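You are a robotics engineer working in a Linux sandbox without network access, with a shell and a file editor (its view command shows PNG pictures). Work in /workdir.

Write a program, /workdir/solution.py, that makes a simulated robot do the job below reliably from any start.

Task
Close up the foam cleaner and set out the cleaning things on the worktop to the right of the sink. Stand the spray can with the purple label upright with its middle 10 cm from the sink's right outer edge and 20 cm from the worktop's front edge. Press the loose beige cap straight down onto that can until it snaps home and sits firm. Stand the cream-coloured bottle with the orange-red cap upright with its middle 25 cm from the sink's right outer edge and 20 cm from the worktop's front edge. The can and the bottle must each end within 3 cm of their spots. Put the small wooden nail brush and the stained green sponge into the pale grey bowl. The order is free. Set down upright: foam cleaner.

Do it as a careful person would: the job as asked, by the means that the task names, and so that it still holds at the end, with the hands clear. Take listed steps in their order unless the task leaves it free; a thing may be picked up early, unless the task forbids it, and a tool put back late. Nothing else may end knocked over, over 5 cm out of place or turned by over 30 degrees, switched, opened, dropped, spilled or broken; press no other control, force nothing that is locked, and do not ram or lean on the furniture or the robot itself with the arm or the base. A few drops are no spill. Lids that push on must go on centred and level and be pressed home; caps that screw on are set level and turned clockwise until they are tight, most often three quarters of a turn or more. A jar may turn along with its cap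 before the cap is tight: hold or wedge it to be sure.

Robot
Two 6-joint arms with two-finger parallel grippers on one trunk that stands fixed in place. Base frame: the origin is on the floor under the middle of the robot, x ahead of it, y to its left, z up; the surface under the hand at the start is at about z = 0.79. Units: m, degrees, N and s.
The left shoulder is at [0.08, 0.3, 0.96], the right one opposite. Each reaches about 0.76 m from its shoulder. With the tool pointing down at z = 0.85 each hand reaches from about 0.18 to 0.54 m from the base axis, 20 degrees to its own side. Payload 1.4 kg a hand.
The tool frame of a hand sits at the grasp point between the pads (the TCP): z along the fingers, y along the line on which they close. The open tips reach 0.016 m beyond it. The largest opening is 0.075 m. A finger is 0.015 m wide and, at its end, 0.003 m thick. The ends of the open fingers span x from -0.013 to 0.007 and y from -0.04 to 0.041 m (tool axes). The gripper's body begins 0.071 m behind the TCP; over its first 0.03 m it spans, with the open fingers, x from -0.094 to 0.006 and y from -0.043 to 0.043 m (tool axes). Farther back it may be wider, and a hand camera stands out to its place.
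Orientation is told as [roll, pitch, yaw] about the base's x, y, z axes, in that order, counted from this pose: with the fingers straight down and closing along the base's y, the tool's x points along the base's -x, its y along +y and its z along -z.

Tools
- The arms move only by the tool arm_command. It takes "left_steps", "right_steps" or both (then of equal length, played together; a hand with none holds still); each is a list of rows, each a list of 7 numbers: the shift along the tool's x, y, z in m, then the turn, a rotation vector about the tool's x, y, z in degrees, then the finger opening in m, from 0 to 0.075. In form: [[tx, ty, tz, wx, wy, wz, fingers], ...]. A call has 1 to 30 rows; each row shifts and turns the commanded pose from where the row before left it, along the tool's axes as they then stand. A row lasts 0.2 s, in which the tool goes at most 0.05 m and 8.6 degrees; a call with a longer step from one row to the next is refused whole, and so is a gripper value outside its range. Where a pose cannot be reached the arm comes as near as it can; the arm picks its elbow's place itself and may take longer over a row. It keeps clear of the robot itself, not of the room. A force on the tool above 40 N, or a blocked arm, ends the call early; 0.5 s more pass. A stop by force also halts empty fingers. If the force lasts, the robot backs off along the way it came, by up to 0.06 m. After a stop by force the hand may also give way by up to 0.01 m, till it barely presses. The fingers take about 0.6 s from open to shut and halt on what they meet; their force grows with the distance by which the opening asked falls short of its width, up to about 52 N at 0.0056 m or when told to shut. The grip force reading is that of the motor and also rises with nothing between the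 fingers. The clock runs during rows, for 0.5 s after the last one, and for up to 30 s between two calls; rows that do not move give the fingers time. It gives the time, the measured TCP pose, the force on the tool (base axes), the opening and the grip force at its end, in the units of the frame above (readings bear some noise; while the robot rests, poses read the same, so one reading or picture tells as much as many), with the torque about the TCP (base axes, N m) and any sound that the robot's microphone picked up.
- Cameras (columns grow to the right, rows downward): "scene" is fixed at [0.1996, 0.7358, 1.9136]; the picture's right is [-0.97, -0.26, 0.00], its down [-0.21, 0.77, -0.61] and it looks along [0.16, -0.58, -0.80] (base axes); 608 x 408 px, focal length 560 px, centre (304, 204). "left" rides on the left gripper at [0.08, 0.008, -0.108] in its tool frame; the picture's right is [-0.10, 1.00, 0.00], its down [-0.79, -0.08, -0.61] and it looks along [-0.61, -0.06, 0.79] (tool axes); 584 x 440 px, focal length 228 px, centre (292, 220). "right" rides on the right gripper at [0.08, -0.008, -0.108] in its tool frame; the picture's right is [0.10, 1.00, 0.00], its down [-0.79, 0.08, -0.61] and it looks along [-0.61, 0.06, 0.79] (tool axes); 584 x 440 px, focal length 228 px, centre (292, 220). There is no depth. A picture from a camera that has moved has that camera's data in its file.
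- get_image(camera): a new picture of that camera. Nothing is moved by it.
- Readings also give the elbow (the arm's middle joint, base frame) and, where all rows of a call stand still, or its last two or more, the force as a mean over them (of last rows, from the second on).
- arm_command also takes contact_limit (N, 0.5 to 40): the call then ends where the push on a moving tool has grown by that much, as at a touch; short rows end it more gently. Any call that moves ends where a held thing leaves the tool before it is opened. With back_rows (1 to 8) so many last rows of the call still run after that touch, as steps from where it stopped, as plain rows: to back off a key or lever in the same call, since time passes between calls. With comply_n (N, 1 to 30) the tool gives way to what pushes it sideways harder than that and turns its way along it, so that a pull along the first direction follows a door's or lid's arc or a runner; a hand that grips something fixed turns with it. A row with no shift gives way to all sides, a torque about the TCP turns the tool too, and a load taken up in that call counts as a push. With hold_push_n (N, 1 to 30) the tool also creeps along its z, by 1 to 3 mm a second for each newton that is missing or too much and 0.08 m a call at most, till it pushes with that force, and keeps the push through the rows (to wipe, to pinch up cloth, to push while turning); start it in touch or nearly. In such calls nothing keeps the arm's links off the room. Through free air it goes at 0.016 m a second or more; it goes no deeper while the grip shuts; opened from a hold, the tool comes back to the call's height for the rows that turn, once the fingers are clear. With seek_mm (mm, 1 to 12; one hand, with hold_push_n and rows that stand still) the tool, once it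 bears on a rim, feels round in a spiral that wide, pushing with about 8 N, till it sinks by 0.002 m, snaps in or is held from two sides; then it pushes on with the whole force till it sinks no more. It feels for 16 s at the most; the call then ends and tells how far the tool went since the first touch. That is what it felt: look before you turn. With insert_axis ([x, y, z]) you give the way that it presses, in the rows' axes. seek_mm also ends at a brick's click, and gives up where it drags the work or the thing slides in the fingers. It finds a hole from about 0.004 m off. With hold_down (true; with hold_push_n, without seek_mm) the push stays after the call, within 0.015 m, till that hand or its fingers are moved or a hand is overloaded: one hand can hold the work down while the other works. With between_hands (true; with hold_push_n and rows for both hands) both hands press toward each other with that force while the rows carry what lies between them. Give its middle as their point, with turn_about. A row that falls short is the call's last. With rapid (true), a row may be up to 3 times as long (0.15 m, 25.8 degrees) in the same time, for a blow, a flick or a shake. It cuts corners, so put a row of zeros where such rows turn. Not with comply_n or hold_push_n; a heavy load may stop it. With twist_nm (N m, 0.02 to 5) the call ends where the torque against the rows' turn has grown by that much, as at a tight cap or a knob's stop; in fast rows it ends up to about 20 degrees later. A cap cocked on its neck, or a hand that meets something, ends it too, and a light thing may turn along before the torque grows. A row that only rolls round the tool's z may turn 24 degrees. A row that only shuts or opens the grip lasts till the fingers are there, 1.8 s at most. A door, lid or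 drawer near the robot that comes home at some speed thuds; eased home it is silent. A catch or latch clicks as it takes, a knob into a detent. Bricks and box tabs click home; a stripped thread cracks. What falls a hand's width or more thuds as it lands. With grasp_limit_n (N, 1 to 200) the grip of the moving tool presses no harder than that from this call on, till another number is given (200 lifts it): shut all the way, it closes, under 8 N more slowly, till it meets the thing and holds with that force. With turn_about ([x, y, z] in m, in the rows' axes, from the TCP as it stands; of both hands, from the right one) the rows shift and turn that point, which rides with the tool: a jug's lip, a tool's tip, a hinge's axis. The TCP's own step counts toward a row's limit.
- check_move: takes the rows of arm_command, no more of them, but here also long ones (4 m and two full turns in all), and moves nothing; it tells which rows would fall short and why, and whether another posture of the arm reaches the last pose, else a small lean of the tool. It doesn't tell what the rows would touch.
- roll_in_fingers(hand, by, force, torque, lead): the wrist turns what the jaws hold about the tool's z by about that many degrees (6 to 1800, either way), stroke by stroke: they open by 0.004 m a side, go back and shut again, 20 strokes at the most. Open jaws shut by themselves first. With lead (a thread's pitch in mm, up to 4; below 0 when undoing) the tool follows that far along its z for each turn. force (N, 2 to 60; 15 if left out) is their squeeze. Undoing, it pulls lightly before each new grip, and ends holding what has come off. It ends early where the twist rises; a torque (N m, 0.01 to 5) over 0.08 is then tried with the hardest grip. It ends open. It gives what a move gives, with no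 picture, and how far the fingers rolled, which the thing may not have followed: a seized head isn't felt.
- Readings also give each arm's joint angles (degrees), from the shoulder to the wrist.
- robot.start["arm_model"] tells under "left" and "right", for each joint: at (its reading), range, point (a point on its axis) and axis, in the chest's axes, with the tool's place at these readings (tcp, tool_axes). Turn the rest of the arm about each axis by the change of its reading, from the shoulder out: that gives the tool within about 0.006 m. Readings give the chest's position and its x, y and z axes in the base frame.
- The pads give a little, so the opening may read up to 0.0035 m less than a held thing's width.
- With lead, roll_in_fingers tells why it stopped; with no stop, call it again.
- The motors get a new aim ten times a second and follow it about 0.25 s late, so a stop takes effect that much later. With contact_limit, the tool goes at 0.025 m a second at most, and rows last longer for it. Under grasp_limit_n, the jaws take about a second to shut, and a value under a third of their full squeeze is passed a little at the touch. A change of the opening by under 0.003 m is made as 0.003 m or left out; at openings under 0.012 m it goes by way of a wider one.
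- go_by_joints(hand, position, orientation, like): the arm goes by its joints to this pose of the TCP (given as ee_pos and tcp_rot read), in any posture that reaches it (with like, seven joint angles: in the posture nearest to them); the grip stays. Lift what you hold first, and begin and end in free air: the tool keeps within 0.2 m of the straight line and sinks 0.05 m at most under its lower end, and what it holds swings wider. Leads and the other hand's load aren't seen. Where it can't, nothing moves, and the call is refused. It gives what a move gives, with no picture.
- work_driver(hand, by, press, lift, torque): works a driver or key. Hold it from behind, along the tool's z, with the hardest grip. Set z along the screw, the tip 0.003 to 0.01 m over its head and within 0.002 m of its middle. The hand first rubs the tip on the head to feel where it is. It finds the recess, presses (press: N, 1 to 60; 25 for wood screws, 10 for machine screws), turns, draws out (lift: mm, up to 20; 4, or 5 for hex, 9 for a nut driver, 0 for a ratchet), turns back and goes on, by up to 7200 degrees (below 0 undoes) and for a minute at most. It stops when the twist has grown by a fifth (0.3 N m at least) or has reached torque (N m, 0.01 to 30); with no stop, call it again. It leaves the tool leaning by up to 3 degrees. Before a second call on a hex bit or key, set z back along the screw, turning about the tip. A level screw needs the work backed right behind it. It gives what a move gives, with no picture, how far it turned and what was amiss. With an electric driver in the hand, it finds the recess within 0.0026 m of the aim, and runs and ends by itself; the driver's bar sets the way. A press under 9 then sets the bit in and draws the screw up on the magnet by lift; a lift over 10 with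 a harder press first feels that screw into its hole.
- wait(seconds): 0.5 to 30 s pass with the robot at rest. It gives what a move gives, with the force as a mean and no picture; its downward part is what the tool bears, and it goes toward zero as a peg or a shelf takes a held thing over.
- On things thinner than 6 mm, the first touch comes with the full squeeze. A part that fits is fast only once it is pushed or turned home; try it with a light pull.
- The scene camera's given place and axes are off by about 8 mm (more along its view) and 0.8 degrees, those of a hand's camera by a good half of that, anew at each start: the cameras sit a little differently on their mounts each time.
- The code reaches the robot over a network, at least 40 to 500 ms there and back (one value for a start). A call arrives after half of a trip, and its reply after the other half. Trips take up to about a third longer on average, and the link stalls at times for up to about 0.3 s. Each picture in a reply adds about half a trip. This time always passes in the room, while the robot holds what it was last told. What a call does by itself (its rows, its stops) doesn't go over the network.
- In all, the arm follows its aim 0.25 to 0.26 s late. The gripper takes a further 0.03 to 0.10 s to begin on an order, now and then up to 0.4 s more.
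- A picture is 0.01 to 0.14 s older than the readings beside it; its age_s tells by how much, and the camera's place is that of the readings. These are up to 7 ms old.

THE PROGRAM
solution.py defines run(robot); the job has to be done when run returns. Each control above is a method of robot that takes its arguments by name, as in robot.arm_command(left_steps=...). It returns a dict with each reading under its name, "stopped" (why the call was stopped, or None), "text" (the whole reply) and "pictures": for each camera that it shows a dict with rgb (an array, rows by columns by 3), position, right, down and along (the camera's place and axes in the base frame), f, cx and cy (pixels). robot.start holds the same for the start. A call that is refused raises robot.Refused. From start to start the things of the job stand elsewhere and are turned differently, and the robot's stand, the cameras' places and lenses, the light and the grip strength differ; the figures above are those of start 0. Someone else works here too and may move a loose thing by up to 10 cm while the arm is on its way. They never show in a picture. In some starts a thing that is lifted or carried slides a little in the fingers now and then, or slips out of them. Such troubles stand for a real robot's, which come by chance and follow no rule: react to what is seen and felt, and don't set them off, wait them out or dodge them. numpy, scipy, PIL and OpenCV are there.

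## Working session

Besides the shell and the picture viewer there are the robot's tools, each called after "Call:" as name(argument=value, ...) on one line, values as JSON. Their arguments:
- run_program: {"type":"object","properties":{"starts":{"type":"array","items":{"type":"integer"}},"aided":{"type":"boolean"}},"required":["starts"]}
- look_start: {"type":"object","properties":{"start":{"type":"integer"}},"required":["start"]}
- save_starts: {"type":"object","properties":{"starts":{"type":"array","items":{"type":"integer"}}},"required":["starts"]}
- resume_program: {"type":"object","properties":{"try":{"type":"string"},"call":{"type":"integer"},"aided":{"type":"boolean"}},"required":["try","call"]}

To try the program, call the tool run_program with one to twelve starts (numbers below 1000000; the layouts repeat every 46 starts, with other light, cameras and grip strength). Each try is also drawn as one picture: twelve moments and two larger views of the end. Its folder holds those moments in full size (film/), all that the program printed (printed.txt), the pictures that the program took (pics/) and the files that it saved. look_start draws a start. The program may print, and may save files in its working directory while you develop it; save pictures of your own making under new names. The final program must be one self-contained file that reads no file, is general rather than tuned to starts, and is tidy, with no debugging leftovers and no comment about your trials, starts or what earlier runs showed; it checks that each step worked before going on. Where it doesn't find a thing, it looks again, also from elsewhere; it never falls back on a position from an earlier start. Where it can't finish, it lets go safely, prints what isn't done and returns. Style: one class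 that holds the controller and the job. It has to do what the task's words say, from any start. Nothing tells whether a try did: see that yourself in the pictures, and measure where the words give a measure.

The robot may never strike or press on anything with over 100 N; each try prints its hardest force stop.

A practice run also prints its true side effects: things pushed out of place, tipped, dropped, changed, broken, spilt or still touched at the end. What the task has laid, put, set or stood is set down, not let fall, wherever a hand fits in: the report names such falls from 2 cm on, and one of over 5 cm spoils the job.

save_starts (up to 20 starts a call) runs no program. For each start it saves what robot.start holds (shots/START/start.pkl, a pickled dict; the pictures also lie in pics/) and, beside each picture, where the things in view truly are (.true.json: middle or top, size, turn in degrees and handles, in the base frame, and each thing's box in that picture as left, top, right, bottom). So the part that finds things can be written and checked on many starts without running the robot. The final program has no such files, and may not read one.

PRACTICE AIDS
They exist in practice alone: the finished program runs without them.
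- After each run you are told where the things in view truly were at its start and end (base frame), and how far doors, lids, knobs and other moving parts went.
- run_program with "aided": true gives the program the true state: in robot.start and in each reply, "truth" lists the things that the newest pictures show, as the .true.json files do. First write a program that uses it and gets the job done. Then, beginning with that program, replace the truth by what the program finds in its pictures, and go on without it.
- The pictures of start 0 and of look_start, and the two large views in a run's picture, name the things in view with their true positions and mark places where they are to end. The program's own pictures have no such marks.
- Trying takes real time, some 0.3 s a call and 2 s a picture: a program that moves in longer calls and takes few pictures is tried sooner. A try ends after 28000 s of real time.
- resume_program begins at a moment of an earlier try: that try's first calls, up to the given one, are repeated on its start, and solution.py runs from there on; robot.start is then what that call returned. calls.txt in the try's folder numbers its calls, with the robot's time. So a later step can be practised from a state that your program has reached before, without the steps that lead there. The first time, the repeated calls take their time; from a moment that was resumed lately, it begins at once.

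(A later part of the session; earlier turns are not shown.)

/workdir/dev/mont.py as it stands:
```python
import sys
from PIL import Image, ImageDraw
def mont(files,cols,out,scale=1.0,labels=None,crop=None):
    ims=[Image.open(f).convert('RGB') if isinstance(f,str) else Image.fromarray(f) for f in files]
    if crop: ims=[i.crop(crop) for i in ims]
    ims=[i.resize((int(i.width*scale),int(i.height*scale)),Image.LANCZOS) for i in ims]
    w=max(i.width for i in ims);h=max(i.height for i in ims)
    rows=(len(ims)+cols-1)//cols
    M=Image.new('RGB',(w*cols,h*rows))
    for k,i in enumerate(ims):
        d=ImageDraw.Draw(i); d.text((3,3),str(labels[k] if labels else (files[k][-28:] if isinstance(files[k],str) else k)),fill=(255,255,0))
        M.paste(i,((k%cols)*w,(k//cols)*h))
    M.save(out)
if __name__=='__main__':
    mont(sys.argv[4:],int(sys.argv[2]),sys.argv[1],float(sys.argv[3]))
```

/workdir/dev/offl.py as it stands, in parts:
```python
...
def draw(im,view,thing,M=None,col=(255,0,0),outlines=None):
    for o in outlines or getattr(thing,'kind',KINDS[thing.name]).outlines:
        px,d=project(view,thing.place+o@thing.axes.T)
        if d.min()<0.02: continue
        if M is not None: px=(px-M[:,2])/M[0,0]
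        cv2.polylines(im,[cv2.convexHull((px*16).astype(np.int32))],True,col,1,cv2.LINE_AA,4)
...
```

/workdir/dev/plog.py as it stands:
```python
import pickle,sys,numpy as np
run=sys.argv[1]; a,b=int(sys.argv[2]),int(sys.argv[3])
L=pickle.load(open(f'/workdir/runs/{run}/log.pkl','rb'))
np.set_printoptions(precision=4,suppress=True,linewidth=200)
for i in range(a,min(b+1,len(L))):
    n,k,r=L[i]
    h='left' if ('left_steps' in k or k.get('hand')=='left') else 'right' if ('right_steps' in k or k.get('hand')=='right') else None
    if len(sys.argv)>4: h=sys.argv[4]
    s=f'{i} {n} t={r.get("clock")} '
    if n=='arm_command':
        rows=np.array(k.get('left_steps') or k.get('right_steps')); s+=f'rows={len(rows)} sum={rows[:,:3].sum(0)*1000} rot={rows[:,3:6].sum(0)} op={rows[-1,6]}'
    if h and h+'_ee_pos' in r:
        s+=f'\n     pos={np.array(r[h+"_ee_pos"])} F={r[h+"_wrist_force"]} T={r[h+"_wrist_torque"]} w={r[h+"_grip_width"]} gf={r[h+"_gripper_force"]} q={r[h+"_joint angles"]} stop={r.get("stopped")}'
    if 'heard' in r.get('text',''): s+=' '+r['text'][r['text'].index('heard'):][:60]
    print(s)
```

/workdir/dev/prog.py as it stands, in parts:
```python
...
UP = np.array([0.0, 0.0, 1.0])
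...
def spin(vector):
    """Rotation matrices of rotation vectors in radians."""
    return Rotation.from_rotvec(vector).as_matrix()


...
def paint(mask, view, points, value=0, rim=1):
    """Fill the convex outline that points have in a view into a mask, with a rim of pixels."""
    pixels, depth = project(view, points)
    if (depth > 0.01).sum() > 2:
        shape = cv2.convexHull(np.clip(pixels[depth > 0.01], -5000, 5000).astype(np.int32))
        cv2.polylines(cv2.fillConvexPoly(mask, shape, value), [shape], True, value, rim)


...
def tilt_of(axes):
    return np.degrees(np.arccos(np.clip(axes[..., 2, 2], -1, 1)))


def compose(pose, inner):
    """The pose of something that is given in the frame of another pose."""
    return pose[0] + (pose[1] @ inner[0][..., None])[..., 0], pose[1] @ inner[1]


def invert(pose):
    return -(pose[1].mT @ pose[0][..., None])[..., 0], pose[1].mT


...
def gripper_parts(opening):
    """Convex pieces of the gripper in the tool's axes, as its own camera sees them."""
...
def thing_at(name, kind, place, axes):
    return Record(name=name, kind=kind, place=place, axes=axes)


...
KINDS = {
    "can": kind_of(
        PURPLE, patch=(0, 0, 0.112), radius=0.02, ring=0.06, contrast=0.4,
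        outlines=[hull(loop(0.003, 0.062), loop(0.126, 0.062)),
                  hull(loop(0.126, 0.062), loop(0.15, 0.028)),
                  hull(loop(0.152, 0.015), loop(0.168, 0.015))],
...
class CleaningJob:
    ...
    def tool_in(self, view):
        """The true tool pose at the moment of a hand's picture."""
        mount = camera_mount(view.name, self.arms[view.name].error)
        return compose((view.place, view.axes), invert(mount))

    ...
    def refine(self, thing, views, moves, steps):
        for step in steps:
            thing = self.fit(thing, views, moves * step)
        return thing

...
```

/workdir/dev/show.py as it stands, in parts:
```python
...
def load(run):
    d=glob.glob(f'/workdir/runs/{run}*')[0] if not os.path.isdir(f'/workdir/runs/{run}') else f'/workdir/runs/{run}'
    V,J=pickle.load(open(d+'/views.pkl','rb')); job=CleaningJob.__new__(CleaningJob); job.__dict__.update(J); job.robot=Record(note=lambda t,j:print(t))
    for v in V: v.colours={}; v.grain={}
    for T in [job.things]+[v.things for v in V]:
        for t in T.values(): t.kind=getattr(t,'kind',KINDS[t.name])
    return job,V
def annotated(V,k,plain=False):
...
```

View /workdir/runs/029_start121/film.png

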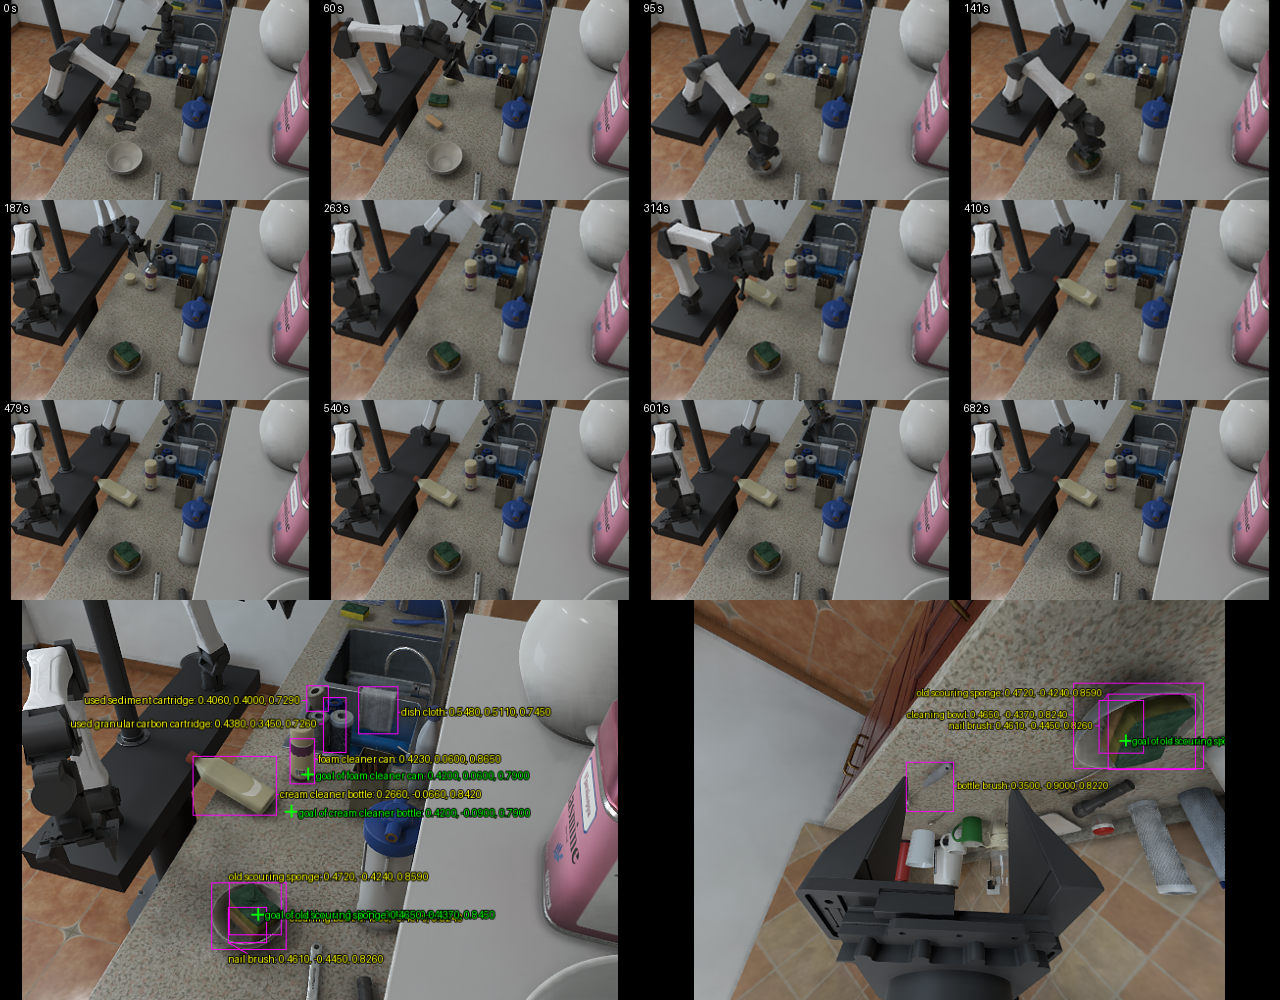

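```bash
cd /workdir; sed -n 143,167p runs/029_start121/notes.txt | cut -c1-170; python3 dev/plog.py 029_start121 149 167 | cut -c1-220; ls runs/029_start121/pics | grep png | sed -n 44,54p
```

```text
142|42 recheck bottle [0. 0. 0.] 0.43 0.96 1.52
143|42   settle [ 0.5  0.5  1.4 -0.  -0.3  0.1]
144|42   locate 0 [0. 0. 0. 0. 0. 0.]
144|43 recheck bottle [0.5 1.  0. ] 0.40 0.82 1.39
145|43   settle [-0.1  1.2  2.  -0.1 -0.1 -0. ]
146|43   settle [-0.1  0.1 -1.5 -0.1  0.2 -0.1]
147|43   locate 0 [0. 0. 0. 0. 0. 0.]
147|44 recheck bottle [ 1.  -1.6  0. ] 0.39 0.48 1.23
148|44   settle [ 0.8 -0.2 -0.5  0.   0.  -0.1]
149|44 gripped bottle 30.30 44.50
150|44   lifted [ -1.1  -0.1 -12.1] [-4.2, 1.0, -7.3]
151|45 held bottle 30.30 [-2.8  1.5  1.6] 14.42 0.24 slid [ 7.2 -3.6 -4.5] 3.15 16.64 0.27
151|45 travel left [ 427.9  -93.  1030.5] room [ 8.5  8.5 39. ]
153|46 held bottle 30.40 [-5.5  2.8 -0.9] 9.32 0.16 slid [ 32.  -16.4  16.9] 2.32 14.83 0.24
153|46 SLID
154|46   settle [ 6.8 -1.5 12.8 -1.8 -2.   0.5]
155|46   settle [ 3.5 -1.8 12.4 -1.9 -1.8  0.4]
156|46   settle [ 3.  -2.2 12.2 -1.8 -1.9  0.4]
157|46   settle [ 2.7 -2.6 12.  -1.8 -1.9  0.3]
158|46   settle [ 2.5 -2.7 11.7 -1.8 -1.8  0.2]
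160|46   lower 5.00 16.10 [-1.0, 2.0, 4.6]
162|46 release bottle [ 432.8 -104.4  807.8] 1.79
166|46   locate 316 [ 1.2  0.7  0.9  0.1 -0.   0. ]
166|47 recheck bottle [11.7 -4.7  0. ] 0.23 0.00 0.61
167|48 search bottle [ 269. -211.  790.] -126.33 0.00 0.23 0.16 0.46 0.62
149 arm_command t=266.0 rows=2 sum=[0. 0. 0.] rot=[0. 0. 0.] op=0.0
     pos=[0.6935 0.0867 1.0147] F=[-5.3, 1.2, 0.2] T=[0.06, -0.05, -0.04] w=0.0303 gf=44.5 q=[16.3, 43.3, 0.0, 66.8, -3.7, 79.4, -4.7] stop=None
150 arm_command t=268.2 rows=8 sum=[-75.5138   3.5768 -11.9289] rot=[-0.5095 -8.6608  1.6414] op=0.0
     pos=[0.6917 0.0875 1.0208] F=[-4.2, 1.0, -7.3] T=[0.0, -0.05, 0.0] w=0.0303 gf=44.9 q=[16.2, 43.2, 0.0, 64.5, -0.1, 79.4, -4.5] stop=None
151 get_image t=None 
152 arm_command t=276.0 rows=30 sum=[  29.5263 -280.1978 -182.7199] rot=[ 0.0678  0.0412 -5.2411] op=0.0
     pos=[ 0.431  -0.0905  1.0294] F=[3.6, -4.8, -4.3] T=[0.07, 0.03, 0.04] w=0.0304 gf=45.5 q=[53.8, 15.7, 0.0, 105.9, -14.5, 116.1, 6.1] stop=None
153 get_image t=None 
154 arm_command t=278.4 rows=8 sum=[ 33.248    1.3089 -19.1192] rot=[-0.5671  3.0101 -0.4972] op=0.0
     pos=[ 0.4131 -0.0806  1.02  ] F=[2.8, -3.3, -0.7] T=[0.15, 0.07, -0.03] w=0.0304 gf=44.9 q=[55.1, 12.5, 0.0, 112.4, -17.9, 117.7, 7.5] stop=None
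155 arm_command t=279.5 rows=2 sum=[12.061  -1.5178 -2.9238] rot=[0.2467 2.1946 0.7326] op=0.0
     pos=[ 0.4098 -0.0809  1.0196] F=[3.4, -2.6, -2.7] T=[0.11, -0.1, 0.01] w=0.0304 gf=45.2 q=[55.5, 12.2, 0.0, 112.6, -17.7, 118.0, 7.8] stop=None
156 arm_command t=280.5 rows=2 sum=[ 6.1375 -1.3445  0.4309] rot=[0.3169 0.95   0.185 ] op=0.0
     pos=[ 0.4093 -0.0813  1.0194] F=[2.5, -0.7, -1.2] T=[0.06, -0.19, -0.01] w=0.0304 gf=45.0 q=[55.6, 12.2, 0.0, 112.7, -17.7, 118.1, 7.8] stop=None
157 arm_command t=281.5 rows=2 sum=[ 3.7354 -1.3938  1.0325] rot=[ 0.4007  0.4594 -0.148 ] op=0.0
     pos=[ 0.409  -0.0817  1.0192] F=[3.4, -1.5, -0.8] T=[0.2, -0.12, -0.07] w=0.0304 gf=45.0 q=[55.7, 12.2, 0.0, 112.7, -17.7, 118.0, 7.7] stop=None
158 arm_command t=282.6 rows=2 sum=[ 3.3637 -0.9966  1.1008] rot=[ 0.3199  0.418  -0.1728] op=0.0
     pos=[ 0.4088 -0.0818  1.0189] F=[1.0, -1.2, 0.4] T=[0.31, -0.02, 0.03] w=0.0303 gf=44.6 q=[55.7, 12.3, 0.0, 112.7, -17.8, 117.9, 7.8] stop=None
159 arm_command t=283.6 rows=2 sum=[ 2.7783 -0.9077  1.2102] rot=[ 0.245   0.3462 -0.2126] op=0.0
     pos=[ 0.4086 -0.0821  1.0188] F=[0.0, 1.0, -0.1] T=[0.32, -0.1, 0.0] w=0.0303 gf=44.7 q=[55.7, 12.3, 0.0, 112.7, -17.8, 117.9, 8.0] stop=None
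160 arm_command t=284.6 rows=2 sum=[11.7753  0.1082  4.0009] rot=[-0.1589  0.7265  0.3922] op=0.0
     pos=[ 0.4086 -0.0829  1.0183] F=[-1.0, 2.0, 4.6] T=[0.59, 0.29, 0.01] w=0.0303 gf=45.3 q=[55.7, 12.4, 0.0, 112.8, -18.2, 117.9, 8.0] stop=None
161 arm_command t=285.8 rows=3 sum=[-24.523   -0.0984  -6.0471] rot=[ 0.0938 -0.9292 -0.4021] op=0.0
     pos=[ 0.4076 -0.0833  1.0191] F=[0.0, 2.2, -3.9] T=[0.1, -0.31, -0.03] w=0.0303 gf=44.4 q=[55.6, 12.3, 0.0, 111.3, -15.1, 117.2, 8.4] stop=None
162 arm_command t=287.7 rows=6 sum=[51.6188  6.8501  0.9747] rot=[-0.8407  8.1965  4.0216] op=0.0
     pos=[ 0.4075 -0.0833  1.0176] F=[2.4, -1.8, 3.9] T=[0.28, -0.1, 0.06] w=0.0303 gf=44.4 q=[55.6, 12.4, 0.0, 111.4, -15.0, 117.0, 8.2] stop=None
163 arm_command t=288.9 rows=2 sum=[0. 0. 0.] rot=[0. 0. 0.] op=0.05
     pos=[ 0.4012 -0.0816  1.0045] F=[0.8, -0.6, 2.0] T=[-0.05, -0.05, 0.08] w=0.0503 gf=0.4 q=[55.6, 12.5, 0.0, 111.9, -12.6, 115.8, 9.6] stop=None
164 arm_command t=292.1 rows=13 sum=[ -3.0352   2.625  -82.9683] rot=[-0.4432 -0.8136  0.4451] op=0.05
     pos=[ 0.3318 -0.0438  1.0193] F=[2.6, -3.7, 0.6] T=[-0.03, -0.03, -0.05] w=0.0503 gf=0.0 q=[62.2, -2.4, 0.0, 122.5, -4.6, 121.8, 12.0] stop=None heard: thud
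165 arm_command t=293.4 rows=2 sum=[0. 0. 0.] rot=[0. 0. 0.] op=0.075
     pos=[ 0.3317 -0.0434  1.0191] F=[2.1, -2.9, -0.2] T=[-0.01, -0.03, -0.1] w=0.075 gf=0.0 q=[62.2, -2.4, 0.0, 122.5, -4.5, 122.1, 12.1] stop=None
166 get_image t=None 
167 get_image t=None 
161_left.png
162_scene.png
165_left.png
167_left.png
171_left.png
175_left.png
177_left.png
192_left.png
193_scene.png
195_left.png
199_right.png
```

```bash
cd /workdir; cat dev/t_held3.py | head -60; cat dev/offl.py | head -60; python3 - <<'EOF'
import cv2, numpy as np
ims=[cv2.imread('/workdir/runs/029_start121/pics/%s_left.png'%n)[::-1,::-1] for n in ('171','175','177','192')]
cv2.imwrite('/workdir/pics/s121.png',np.vstack([np.hstack(ims[:2]),np.hstack(ims[2:])]))
EOF
```

```text
from show import *
import re
for run in sys.argv[1:]:
    job,V=load(run); job.kinds=dict(KINDS); L=[]
    job.robot=Record(note=lambda t,j:L.append(t))
    for l in open(f'/workdir/runs/{run}/notes.txt'):
        m=re.match(r'\d+\|(\d+) held (\w+) (\S+)',l)
        if not m or not KINDS[m[2]].grip.tracked: continue
        k,n,w=int(m[1]),m[2],float(m[3])/1000; v=V[k]
        arm=job.arms[v.name]=v.arms[v.name]; job.reading={v.name+'_grip_width':w}
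        tool=job.tool_in(v); cl=np.ones(v.rgb.shape[:2],np.uint8)
        for part in gripper_parts(w): cv2.fillConvexPoly(cl,cv2.convexHull(project(v,tool[0]+part@tool[1].T)[0].astype(np.int32)),0)
        v.clear=cv2.erode(cl,np.ones((5,5),np.uint8))
        L.clear(); t=time.time(); job.track(arm,v)
        if len(L)>1 or float(L[0].split('slid')[0].split()[-1])<0.22: print(run[-2:],k,*L,'%.1fs'%(time.time()-t))
import sys,pickle,json,time,glob,os
sys.path.insert(0,'/workdir/dev')
from prog import *
import prog
from mont import mont
np.set_printoptions(precision=4,suppress=True,linewidth=200)
def truth(s):
    T={}
    for c in ['scene','right','left']:
        for t in json.load(open(f'/workdir/shots/{s%46}/pics/000_{c}.true.json'))['things']: T.setdefault(t['name'],t)
    o={k:np.array([*T[n]['centre'][:2],T[n].get('yaw',9)]) for k,n in dict(can='foam cleaner can',bottle='cream cleaner bottle',brush='nail brush',sponge='old scouring sponge',bowl='cleaning bowl').items()}
    c=o['sponge'][:2]-[0.08,-0.26]; o['corner']=c; o['cap']=np.r_[c+[.08,-.09],0]; o['holder']=np.r_[c+[.404,-.159],-94]
    return o
def survey(s):
    log=pickle.load(open(f'/workdir/runs/005_start{s}/log.pkl','rb'))
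    job=CleaningJob(Record(start=log[0][2],note=lambda t,j:print(t))); V=[]
    for kind,a,r in log:
        if 'left_ee_pos' in r: job.reading=r
        for c,p in r.get('pictures',{}).items():
            if not(c=='scene' and kind=='start'): V.append(job.make_view(c,p))
    return job,V
STARTS=[1,3,5,6,11,14,16,34,35,39,40,42]
def cal(s):
    d,V=pickle.load(open(f'/tmp/cal{s}.pkl','rb'))
    job=CleaningJob.__new__(CleaningJob); job.__dict__.update(d); job.kinds=dict(KINDS); job.robot=Record(note=lambda t,j:print(t))
    return job,V
def draw(im,view,thing,M=None,col=(255,0,0),outlines=None):
    for o in outlines or getattr(thing,'kind',KINDS[thing.name]).outlines:
        px,d=project(view,thing.place+o@thing.axes.T)
        if d.min()<0.02: continue
        if M is not None: px=(px-M[:,2])/M[0,0]
        cv2.polylines(im,[cv2.convexHull((px*16).astype(np.int32))],True,col,1,cv2.LINE_AA,4)
def crop(view,P,size,n=300,things=()):
    px,d=project(view,P); r=size*view.f/d
    M=np.array([[2*r/n,0,px[0]-r],[0,2*r/n,px[1]-r]])
    im=cv2.warpAffine(view.rgb,M,(n,n),flags=cv2.INTER_CUBIC|cv2.WARP_INVERSE_MAP)
    for t in things: draw(im,view,t,M)
    return im if view.name=='scene' else np.ascontiguousarray(im[::-1,::-1])
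def true_things(s,job,V):
    T=truth(s); mk=lambda n,off:Record(name=n,place=np.r_[T[n][:2]+off,TOP],axes=turn(2,T[n][2]))
    off=job.corner-T['corner']+[.004,-.002]
    off=np.mean([job.fit_standing(mk(n,off),V).place[:2]-T[n][:2] for n in ('can','cap','bowl')],axis=0)
    return {n:mk(n,off) for n in KINDS},off
def jac(h,q):
    R,P=forward(h,q); J=[]
    for d in np.eye(6)*.01:
        R2,P2=forward(h,q+d); J.append(pose_gap((P2[4],R2),(P[4],R))/np.radians(.01))
    return np.array(J).T
def mapjob(s):
    d,V=pickle.load(open(f'/workdir/dev/maps/{s}.pkl','rb'))
    job=CleaningJob.__new__(CleaningJob); job.__dict__.update(d); job.kinds=dict(KINDS); job.robot=Record(); job.map=V
    return job,V
MAPS=sorted(int(os.path.basename(f)[:-4]) for f in glob.glob('/workdir/dev/maps/*.pkl'))
```

View /workdir/pics/s121.png

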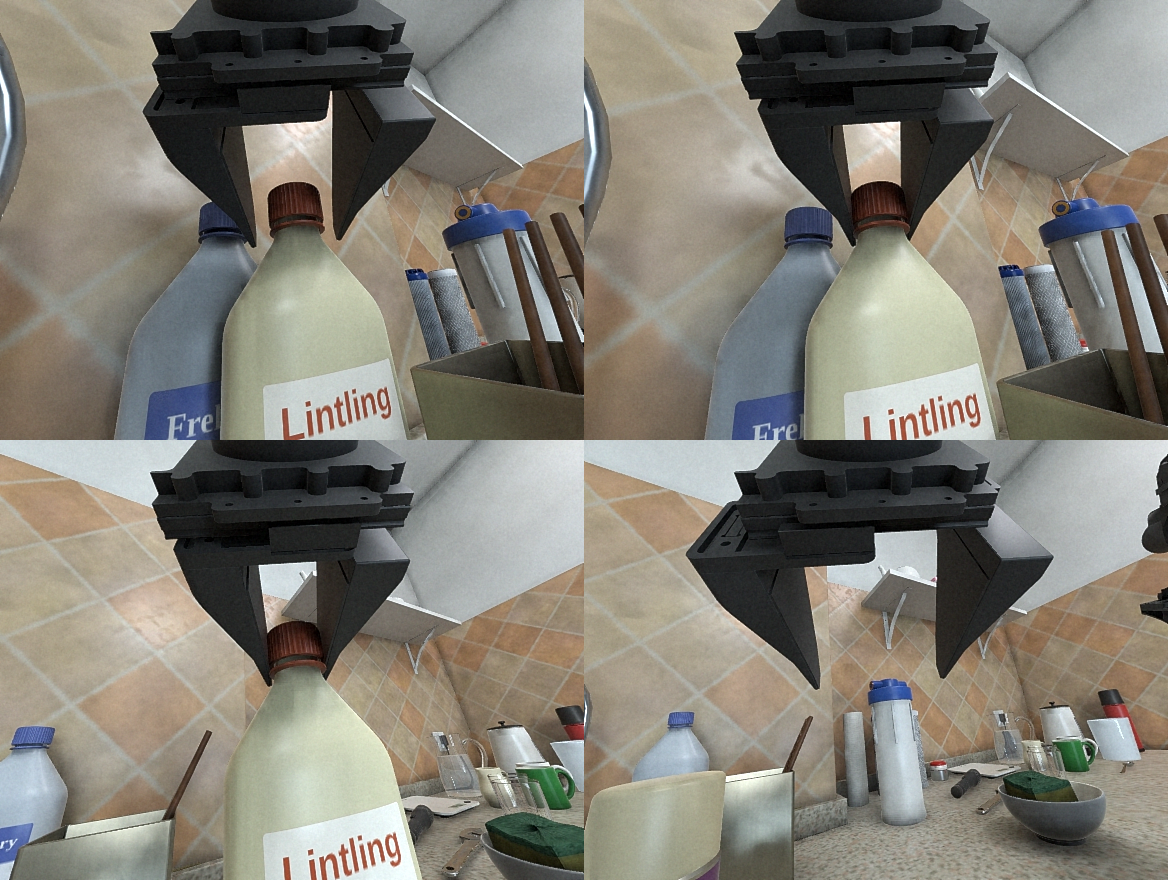

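```bash
cd /workdir; for d in runs/01[5-9]_* runs/02[0689]_*; do grep -B1 SLID $d/notes.txt | grep held | sed "s#^#${d##runs/} #"; done | sed -E 's/ +/ /g' | cut -c1-150; cat dev/show.py | head -40
```

```text
015_start49 64|24 held sponge 44.50 [-2. -0.3 1. 0.1 -1. -0. ] 19.70 0.23 slid [-7.6 -1.2 6. -0.1 0.5 0. ] 30.25
015_start49 261|97 held holder 2.70 [-3.1 0. 3. 0. 1. 0. ] 16.94 0.14 slid [-5.9 0. 2. -0. -0.4 -0. ] 26.60
015_start53 68|22 held sponge 47.00 [-1.5 -0.2 1.8 -0.1 0.5 -0. ] 16.38 0.20 slid [ 7.1 1. 2.6 0.9 -6.8 0. ] 28.18
015_start53 70|23 held sponge 47.00 [ 0.6 -0.7 2.7 0.7 0.6 -0. ] 16.30 0.20 slid [ 3.7 -4.3 3.9 -4.2 -3.6 0. ] 28.95
015_start53 121|36 held cap 49.00 [-0.5 0.4 -2.9 0.2 0.2 0. ] 14.20 0.13 slid [-15.6 12.2 4.7 6.5 8.4 0. ] 22.36
015_start53 127|38 held cap 59.70 [-0.2 0.1 -2.9 -0.3 -0.4 0. ] 27.24 0.23 slid [-3.8 2.8 -2.1 0. 0. 0. ] 42.73
015_start55 103|36 held holder 2.70 [-3.9 0.3 -0.7 0. 0.4 0. ] 12.57 0.10 slid [41.4 -3.4 4.3 -0.8 -9.6 -0.2] 40.26
015_start55 163|57 held holder 2.70 [ 1.7 -0.1 -1.2 -0.1 -1. -0. ] 21.99 0.18 slid [ 4.4 -0.2 -6.2 -0.2 -2.4 -0. ] 37.19
016_start66 113|37 held cap 49.30 [-1.1 0.8 -2.9] 23.06 0.21 slid [ 0.7 -0.5 -5.8] 2.21 38.95 0.35
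016_start67 121|37 held cap 46.80 [ 1.9 -1. 0.1] 22.60 0.21 slid [ 3.3 -1.7 -4.1] 3.53 33.58 0.31
016_start67 124|38 held cap 59.80 [-1.9 0.9 1. ] 21.82 0.18 slid [-5. 2.5 1.9] 1.88 41.01 0.34
019_start77 108|36 held cap 47.10 [-1.2 0.7 -2.8] 8.15 0.07 slid [ 4.9 -2.7 -15.7] 5.52 28.84 0.25
019_start77 114|38 held cap 60.80 [-0.6 0.3 1.8] 19.52 0.15 slid [-6.9 3.5 3.7] 2.56 42.30 0.33
019_start78 113|36 held cap 49.00 [-1.2 -0.8 -2.8] 21.51 0.20 slid [ 4.8 3.2 -5.3] 3.53 33.44 0.31
019_start79 117|37 held cap 48.20 [-1. 0.5 -2.7] 27.86 0.25 slid [ 0.1 -0.1 -4.9] 3.07 39.75 0.35
019_start79 120|38 held cap 59.00 [-2.1 1. 0.7] 25.84 0.21 slid [-5.2 2.5 1.7] 1.98 44.90 0.37
019_start83 117|41 held cap 59.10 [-2. -0.8 0.3] 26.60 0.23 slid [-7.2 -2.9 2.1] 0.23 41.22 0.35
019_start95 237|111 held cap 49.50 [-1.1 -0.8 -2.8] 20.87 0.19 slid [ 4.2 3.1 -7.3] 1.90 35.87 0.34
020_start101 231|71 held cap 49.10 [-2.6 -1.1 0.7] -3.29 -0.03 slid [-3. -1.2 16.6] 2.91 45.38 0.47
020_start87 114|36 held cap 49.60 [-1.2 0.5 0.1] 16.73 0.16 slid [ 0.9 -0.4 -5.3] 3.87 28.92 0.27
020_start89 113|36 held can 61.10 [-2.4 0.3 -0.1] 46.78 0.23 slid [-2.9 0.4 3.6] 7.52 61.36 0.33
020_start95 123|40 held can 60.80 [-2.9 -1.9 0.7] 40.60 0.19 slid [-2.6 -1.7 -9.9] 2.61 79.36 0.40
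028_start111 34|15 held brush 35.50 [ 1. 1.7 -1.5] 15.34 0.23 slid [ 1. 2. -14.2] 0.66 31.51 0.43
028_start112 153|45 held bottle 31.70 [ 0.7 -0.4 2.2] 2.63 0.04 slid [ 23.6 -13.8 -19.2] 6.25 22.89 0.29
029_start121 153|46 held bottle 30.40 [-5.5 2.8 -0.9] 9.32 0.16 slid [ 32. -16.4 16.9] 2.32 14.83 0.24
029_start128 89|30 held can 60.80 [-0.5 -0.3 2.3] 20.97 0.10 slid [ -4. -3.9 -10.8] 3.32 40.37 0.20
# show.py RUN cols scale k k k ... : the program's views with its beliefs drawn in (hand views turned upright)
from offl import *
def load(run):
    d=glob.glob(f'/workdir/runs/{run}*')[0] if not os.path.isdir(f'/workdir/runs/{run}') else f'/workdir/runs/{run}'
    V,J=pickle.load(open(d+'/views.pkl','rb')); job=CleaningJob.__new__(CleaningJob); job.__dict__.update(J); job.robot=Record(note=lambda t,j:print(t))
    for v in V: v.colours={}; v.grain={}
    for T in [job.things]+[v.things for v in V]:
        for t in T.values(): t.kind=getattr(t,'kind',KINDS[t.name])
    return job,V
def annotated(V,k,plain=False):
    v=V[k]; im=v.rgb.copy(); nxt=V[min(k+1,len(V)-1)]
    if not plain:
      held=[a.held.name for a in v.arms.values() if a.held]
      for n,t in v.things.items():
        if n not in held: draw(im,v,t,col=(255,255,0))
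      for h,a in v.arms.items():
        if a.held and v.name==h:
            b=nxt.arms[h].held or a.held
            tool=compose((v.place,v.axes),invert(camera_mount(h,a.error))); p,R=compose(tool,(b.place,b.axes))
            draw(im,v,Record(name=a.held.name,kind=getattr(b,'kind',KINDS[b.name]),place=p,axes=R),col=(255,0,0))
    return im if v.name=='scene' else np.ascontiguousarray(im[::-1,::-1])
if __name__=='__main__':
    job,V=load(sys.argv[1]); ks=sys.argv[4:]
    mont([annotated(V,int(k.rstrip('p')),k.endswith('p')) for k in ks],int(sys.argv[2]),'/tmp/m.png',float(sys.argv[3]),labels=ks)grep: runs/019_start84/notes.txt: No such file or directory
```

```bash
cd /workdir/dev; python3 - <<'EOF'
from show import *
ims=[];labs=[]
for run,ks in [('029_start121',[45,46]),('029_start128',[29,30,45]),('020_start89',[35,36]),('020_start95',[40]),('028_start110',[45,46]),('029_start124',[45,46])]:
    job,V=load(run)
    for k in ks:
        im=annotated(V,k); ims.append(im[90:440,120:470]); labs.append(run[-3:]+':%d'%k)
mont(ims,4,'/tmp/m.png',1.0,labels=labs)
EOF
grep -h "held bottle" ../runs/02[689]_*/notes.txt | sed -E 's/ +/ /g; s/^[0-9]+\|//' | cut -c1-110
```

```text
45 held bottle 30.70 [ 0.2 -0.1 -1.7] 15.14 0.24 slid [-3.8 2.2 -4.2] 0.86 15.34 0.26
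46 held bottle 30.70 [-4.8 3.7 -1.3] 15.10 0.26 slid [-20.6 16.2 14.7] 9.16 14.51 0.23
45 held bottle 30.70 [-3.6 1.8 1.3] 11.07 0.18 slid [-2.7 1.3 23.3] 1.50 11.14 0.18
46 held bottle 30.70 [-2. 1.4 2.1] 10.65 0.17 slid [ 2.1 -1.5 22.6] 0.27 9.01 0.15
45 held bottle 30.40 [ 2.2 -1.4 -0. ] 17.26 0.28 slid [14.9 -8.9 -1.6] 4.38 18.23 0.29
46 held bottle 30.40 [ 1.2 -0.9 0.2] 17.10 0.28 slid [ 42.4 -30.6 16. ] 7.54 16.52 0.25
45 held bottle 30.20 [ 0.3 -0.1 -2. ] 16.61 0.27 slid [ 6.3 -3.3 -3.4] 1.89 16.49 0.27
46 held bottle 30.40 [-3.5 2.6 -2. ] 15.13 0.25 slid [-3.1 2.3 -2.7] 0.17 15.30 0.25
52 held bottle 30.40 [ 2.1 -0.7 -0.7] 18.05 0.30 slid [ 33.1 -10.9 2.6] 8.35 19.96 0.31
53 held bottle 30.40 [ 4.9 -1.5 1.4] 15.67 0.25 slid [ 32.9 -10.1 4.3] 8.83 19.13 0.29
45 held bottle 30.60 [3.1 0.7 1.7] 14.61 0.25 slid [12.8 2.7 1.9] 1.34 15.18 0.25
46 held bottle 30.60 [0. 0. 0.] 13.93 0.24 slid [22.8 4.8 16.9] 9.20 13.42 0.22
45 held bottle 30.40 [ 1.9 -1.4 1.4] 15.31 0.26 slid [-7.1 5.4 -2.6] 2.77 16.93 0.28
46 held bottle 30.40 [-4.5 3.9 -1.7] 14.42 0.24 slid [ 3.1 -2.7 -3.3] 1.76 14.66 0.24
49 held bottle 30.40 [-0.1 -0. -0.9] 13.79 0.24 slid [ 3.4 0.5 -2.4] 0.39 15.08 0.25
50 held bottle 30.40 [ 0.2 0. -0.3] 15.20 0.25 slid [ 0.2 0. -0.3] 0.13 15.20 0.25
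58 held bottle 30.20 [6.1 0.7 1.8] 12.40 0.21 slid [-0.1 0.1 11.2] 4.98 12.60 0.22
59 held bottle 30.20 [3.5 0.4 0.4] 13.69 0.24 slid [8.1 1. 0.4] 2.57 14.51 0.24
60 held bottle 30.70 [5.6 2. 0.1] 12.00 0.19 slid [-10.2 -3.4 19.3] 8.51 14.32 0.23
61 held bottle 30.70 [5.7 2. 2.1] 13.12 0.21 slid [12. 4.4 18. ] 4.17 14.19 0.23
45 held bottle 30.50 [-5.1 2.7 2.4] 12.63 0.21 slid [ 1.4 -0.7 5.3] 1.29 14.24 0.24
46 held bottle 30.40 [-3.7 2.4 0.4] 12.75 0.22 slid [-6.6 4.3 1.3] 2.44 13.43 0.22
45 held bottle 30.40 [6. 0.9 1.2] 12.33 0.21 slid [3.1 0.5 3.8] 2.40 12.47 0.21
46 held bottle 30.40 [0. 0. 0.] 13.06 0.22 slid [-5.9 -0.8 -2.6] 0.53 12.70 0.22
45 held bottle 31.70 [ 0.7 -0.4 2.2] 2.63 0.04 slid [ 23.6 -13.8 -19.2] 6.25 22.89 0.29
52 held bottle 30.20 [ 0. -0. 0.3] 17.00 0.27 slid [ 1.1 -0.4 0.1] 1.77 16.59 0.27
53 held bottle 30.20 [ 2.1 -0.9 -0.9] 17.40 0.27 slid [ 2.1 -0.9 -0.9] 0.73 17.40 0.27
45 held bottle 30.20 [ 1.1 -1.2 1.4] 14.58 0.24 slid [ 0.2 -0.2 0.6] 1.40 14.23 0.23
46 held bottle 30.20 [-2. 2.1 -1.1] 13.16 0.22 slid [-28.1 29.9 -15.3] 6.08 12.40 0.18
46 held bottle 30.50 [ 4.1 -2.5 0.8] 16.13 0.26 slid [ 7.8 -4.8 -0.1] 1.55 15.82 0.26
47 held bottle 30.50 [ 2. -1.3 0.1] 14.16 0.23 slid [ 5.7 -3.6 -3.5] 2.95 14.98 0.24
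45 held bottle 30.40 [ 0.2 -0.1 -1.2] 14.19 0.24 slid [ 31.4 -18.9 10.5] 4.10 16.06 0.27
46 held bottle 30.40 [-5.3 3.2 -0.5] 13.14 0.22 slid [ 28. -17.3 11.7] 2.92 16.67 0.28
45 held bottle 30.40 [-2.2 -0.1 2. ] 13.54 0.22 slid [-5.1 -0.2 12.9] 5.48 14.73 0.24
46 held bottle 30.10 [5.9 0.9 1.7] 13.76 0.22 slid [ 5.1 0.8 13.8] 4.43 13.30 0.22
45 held bottle 30.30 [ 1.9 -1.2 -1.5] 14.62 0.25 slid [ 5.3 -3.1 17.2] 1.61 11.49 0.19
46 held bottle 30.70 [ 1.1 -0.9 -0.1] 13.67 0.22 slid [-1.1 0.8 0.6] 1.06 12.92 0.21
45 held bottle 30.30 [-5.4 -0.7 -0.1] 11.17 0.20 slid [0.5 0.1 7.9] 3.28 13.46 0.23
46 held bottle 30.30 [3.2 0.6 1.2] 12.51 0.22 slid [0.9 0.2 1.4] 0.42 12.87 0.23
46 held bottle 30.40 [ 2.9 -1.6 0.9] 17.07 0.28 slid [ 4.2 -2.3 0.6] 0.72 16.45 0.28
47 held bottle 30.40 [-0.1 0.1 0.8] 15.40 0.25 slid [-4.5 3.1 -0.5] 0.88 16.38 0.26
46 held bottle 30.40 [-2.5 -0.2 -2.1] 16.99 0.28 slid [-11.3 -0.7 2. ] 5.52 17.68 0.29
47 held bottle 30.40 [ 1.5 0.2 -2. ] 15.64 0.25 slid [-31.8 -4.4 17.2] 4.66 12.96 0.22
45 held bottle 30.30 [-2.8 1.5 1.6] 14.42 0.24 slid [ 7.2 -3.6 -4.5] 3.15 16.64 0.27
46 held bottle 30.40 [-5.5 2.8 -0.9] 9.32 0.16 slid [ 32. -16.4 16.9] 2.32 14.83 0.24
45 held bottle 30.70 [5.6 1.4 1.8] 13.08 0.21 slid [10.8 2.6 1.9] 0.91 14.44 0.23
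46 held bottle 30.70 [-5.4 -0.8 -1.7] 10.89 0.18 slid [10.6 1.7 -1.3] 4.23 12.10 0.20
48 held bottle 30.20 [-4.7 3.7 -0.9] 16.07 0.27 slid [-4.3 3.4 -0.8] 2.34 16.64 0.27
55 held bottle 30.50 [ 0. -0. -0.9] 16.52 0.27 slid [ 0.3 -0.1 -0.7] 1.84 15.56 0.26
56 held bottle 30.50 [ 5.4 -3.1 1.5] 13.42 0.22 slid [ 50.6 -29.1 20.6] 9.56 14.83 0.24
45 held bottle 30.20 [ 3.7 2. -1.6] 17.67 0.28 slid [19.5 10.7 -0.5] 5.58 18.12 0.30
46 held bottle 30.20 [2.5 1.4 1.4] 17.67 0.29 slid [21.7 12. 0.7] 9.12 19.18 0.30
45 held bottle 30.50 [ 2.7 -1.9 0.3] 17.25 0.29 slid [ 3.4 -2.4 -0.6] 0.48 17.72 0.29
46 held bottle 30.50 [-1.6 1.3 0.1] 16.24 0.27 slid [-3.1 2.6 19.1] 1.65 16.40 0.28
45 held bottle 30.70 [ 2.1 0.9 -1.6] 18.29 0.31 slid [-2.6 -1.1 -0.5] 3.16 17.97 0.30
46 held bottle 30.70 [1.9 0.6 0.2] 19.03 0.31 slid [1.9 0.6 0.2] 0.70 19.03 0.31
45 held bottle 30.50 [0. 0. 0.] 17.29 0.28 slid [ 20.2 -10.4 -1.2] 6.05 17.74 0.29
46 held bottle 30.50 [ 2.4 -1.4 -0. ] 15.69 0.26 slid [ 21.1 -12.7 -1.4] 7.54 16.12 0.26
45 held bottle 30.40 [3.2 0.6 1.9] 11.84 0.19 slid [-0.1 0. 5.8] 3.13 12.40 0.21
52 held bottle 30.40 [-0.8 0.8 -2.2] 16.69 0.26 slid [ 6.3 -5.6 -3.7] 2.07 15.56 0.26
53 held bottle 30.40 [ 2.4 -2.6 1.6] 17.19 0.28 slid [ 7.8 -8.4 -0.1] 4.47 17.27 0.29
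45 held bottle 30.50 [-4.9 2.6 1.4] 12.28 0.21 slid [-16.5 8.6 8.7] 7.33 14.74 0.24
46 held bottle 30.50 [-4.7 3.7 -2. ] 10.35 0.17 slid [-21.7 16.8 4.9] 8.05 14.14 0.21
```

View /tmp/m.png

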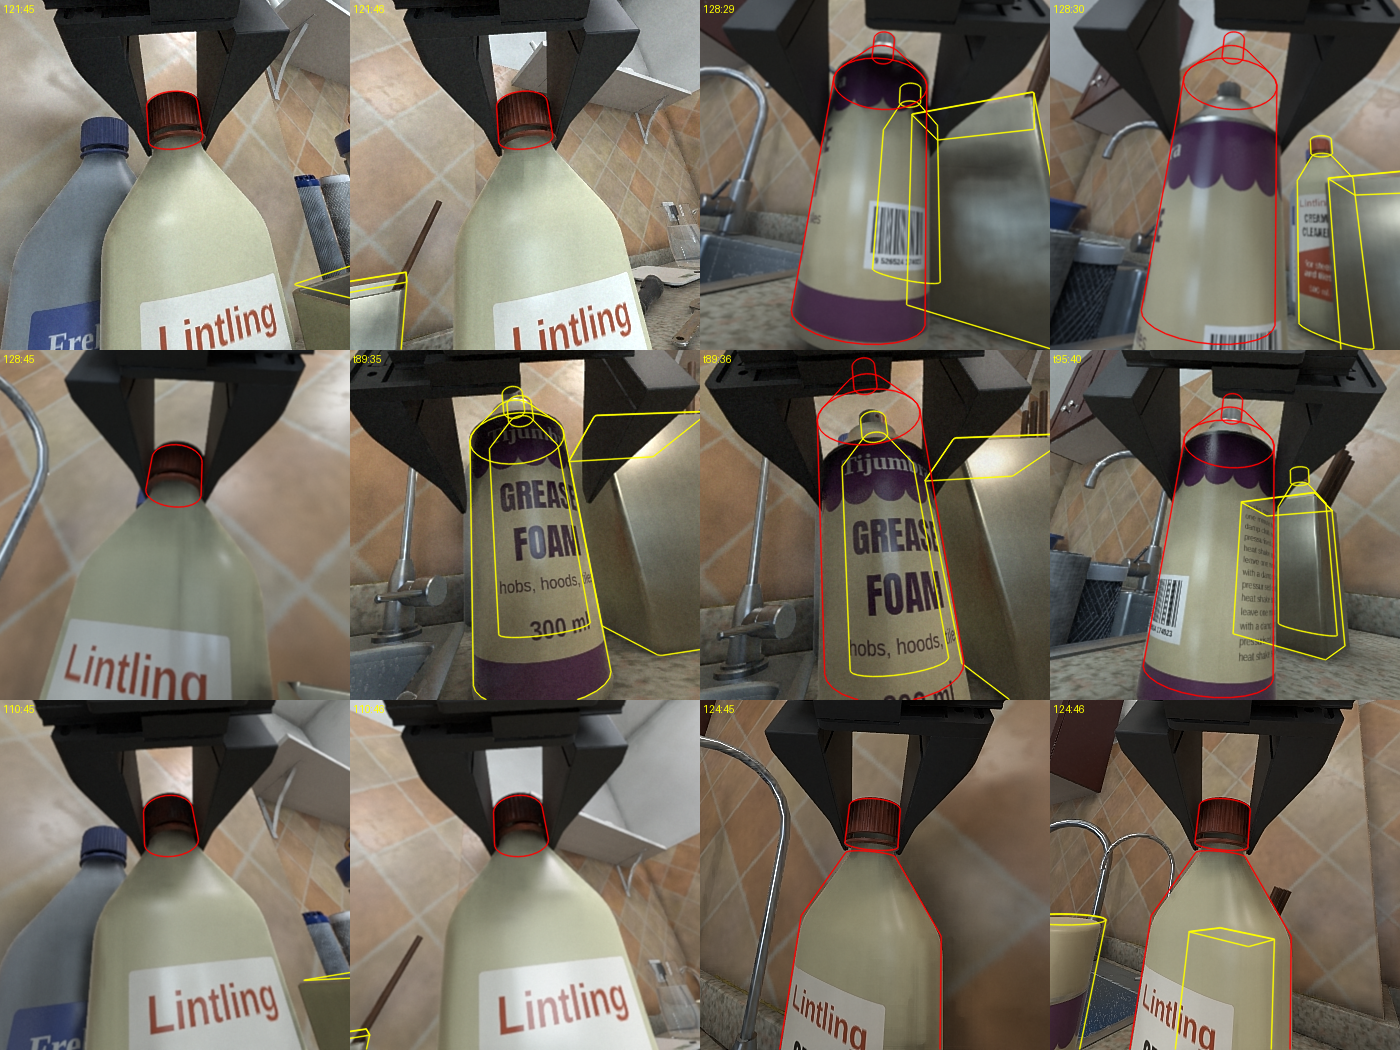

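```bash
cd /workdir/dev; cat > t_slide.py <<'EOF'
from show import *
def prep(job,V,k,w):
    v=V[k]; arm=job.arms[v.name]=v.arms[v.name]; job.reading={v.name+'_grip_width':w}; job.things=v.things
    tool=job.tool_in(v); cl=np.ones(v.rgb.shape[:2],np.uint8)
    for part in gripper_parts(w): paint(cl,v,tool[0]+part@tool[1].T)
    v.clear=cv2.erode(cl,np.ones((5,5),np.uint8)); arm.held.kind=KINDS[arm.held.name]
    return v,arm,tool
if __name__=='__main__':
  ims=[];labs=[]
  for run,k in [('029_start128',30),('020_start89',36),('020_start89',37),('020_start95',40)]:
    job,V=load(run); job.kinds=dict(KINDS); job.robot=Record()
    v,arm,tool=prep(job,V,k,0.061); held=arm.held
    place,axes=compose(tool,(held.place,held.axes)); across,closing,along=tool[1].T
    moves=np.array([np.r_[across,0,0,0],np.r_[along,0,0,0],8*np.r_[np.cross(closing,place-tool[0]),closing]])
    res=[]
    for drop in (0,.012,.024,.036,.048):
      for sw in (-20,-10,0,10,20):
        R=spin(closing*np.radians(sw)); p=place-drop*UP
        t=job.refine(thing_at('can',held.kind,tool[0]+R@(p-tool[0]),R@axes),[v],moves,(0.002,0.001,0.0003))
        g=compose(invert((t.place,t.axes)),tool)[0]-compose(invert((place,axes)),tool)[0]
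        res.append((t.support,t.contrast,t.tint,drop,sw,tilt_of(t.axes),g*1000,t))
    res.sort(key=lambda r:-r[0])
    print(run,k,'foot z',place[2])
    for r in res[:4]: print('  %.1f %.2f %.2f seed %.3f %d tilt %.1f'%r[:6],r[6].round(1), (r[7].place*1000).round(0))
    im=v.rgb.copy(); draw(im,v,res[0][-1]); ims.append(np.ascontiguousarray(im[::-1,::-1])[60:440,120:470]); labs.append(run[-3:])
  mont(ims,4,'/tmp/m.png',1.0,labels=labs)
EOF
python3 t_slide.py; grep -E -A12 "gripped can" ../runs/029_start128/notes.txt | cut -c1-150;  grep -E -A12 "gripped can" ../runs/020_start89/notes.txt | cut -c1-150
```

```text
029_start128 30 foot z 0.8311546249514046
  44.5 0.22 0.78 seed 0.000 20 tilt 10.2 [-3.1  8.6  9.2] [ 479. -100.  819.]
  44.2 0.22 0.74 seed 0.012 20 tilt 6.7 [-3.   6.9  8.9] [482. -96. 820.]
  43.5 0.21 0.74 seed 0.024 20 tilt 6.2 [-3.6  6.9  9. ] [483. -95. 820.]
  43.4 0.21 0.73 seed 0.012 10 tilt 6.7 [-3.3  7.6  8.8] [483. -96. 820.]
020_start89 36 foot z 0.8121481356403193
  73.0 0.33 0.51 seed 0.024 20 tilt 21.6 [-1.2 15.1  1.8] [613.  66. 808.]
  69.0 0.31 0.50 seed 0.000 20 tilt 20.2 [-1.1 15.4  1.5] [616.  65. 808.]
  68.5 0.32 0.52 seed 0.012 20 tilt 21.5 [-1.1 15.3  1.6] [613.  66. 808.]
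  65.1 0.30 0.49 seed 0.012 10 tilt 17.1 [-1.2 16.5  1. ] [622.  64. 808.]
020_start89 37 foot z 0.8174431448469712
  63.9 0.29 0.57 seed 0.000 20 tilt 18.1 [-1.3 18.7  3.9] [465.  14. 813.]
  60.4 0.28 0.56 seed 0.012 20 tilt 16.6 [-1.1 18.7  3.9] [467.  12. 813.]
  59.1 0.32 0.38 seed 0.024 20 tilt 22.1 [-1.  20.  17.6] [458.  21. 801.]
  59.0 0.29 0.21 seed 0.000 10 tilt 4.6 [-0.1  1.9  2. ] [469.  10. 816.]
020_start95 40 foot z 0.8030669174933565
  80.7 0.41 0.46 seed 0.000 10 tilt 2.5 [-1.3  1.   9.3] [468. -95. 793.]
  79.7 0.40 0.43 seed 0.024 0 tilt 3.0 [-1.6  1.2  9.2] [468. -95. 793.]
  79.6 0.40 0.44 seed 0.012 10 tilt 2.4 [-1.6  1.2  9.4] [468. -95. 793.]
  79.4 0.40 0.42 seed 0.012 0 tilt 3.0 [-1.8  1.3  9.4] [468. -95. 793.]
85|28 gripped can 61.60 41.00
86|28   lifted [-1.1 -0.2 -4.3] [-0.2, -0.2, -6.0]
87|29 held can 61.60 [2.5 1.2 0.1] 92.85 0.42 slid [4.7 2.3 0.3] 2.64 93.64 0.43
87|29 travel right [ 462.9 -101.   894.1] room [35.9 35.9 48. ]
89|30 held can 60.80 [-0.5 -0.3  2.3] 20.97 0.10 slid [ -4.   -3.9 -10.8] 3.32 40.37 0.20
89|30 SLID
90|30   settle [14.7  5.5 36.   2.3 -7.3 -0.2]
91|30   settle [13.8  5.3 35.   2.5 -7.5  0. ]
92|30   settle [14.3  5.7 34.7  3.  -8.4  0.1]
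93|30   settle [14.4  5.  34.5  3.  -8.4 -0. ]
94|30   settle [14.   5.3 34.5  3.  -8.5  0.1]
96|30   lower 5.00 39.22 [-0.9, 0.5, 8.2]
98|30 release can [478.1 -94.  830.6] 2.39
111|35 gripped can 61.10 39.90
112|35   lifted [ 3.5 -0.5  7.9] [-4.1, 2.2, -3.6]
113|36 held can 61.10 [-2.4  0.3 -0.1] 46.78 0.23 slid [-2.9  0.4  3.6] 7.52 61.36 0.33
113|36 SLID
113|36 travel left [466.5   6.4 890.4] room [24.6 24.6 36.8]
115|37 held can 61.10 [ 0.9 -1.  -0.4] 51.62 0.28 slid [ 13.2 -13.8  10.5] 5.58 55.32 0.29
116|37   settle [ 7.8 -5.2 22.4 -2.2 -4.   0. ]
117|37   settle [ 7.9 -5.  21.5 -2.3 -3.9  0. ]
118|37   settle [ 8.7 -5.7 21.2 -2.7 -4.2 -0.3]
119|37   settle [ 8.7 -5.7 20.8 -2.7 -4.2 -0.3]
120|37   settle [ 8.4 -5.9 20.5 -3.  -4.4 -0.2]
122|37   lower 5.00 25.38 [-2.0, 2.0, 6.7]
124|37 release can [473.3   2.1 816.9] 2.51
```

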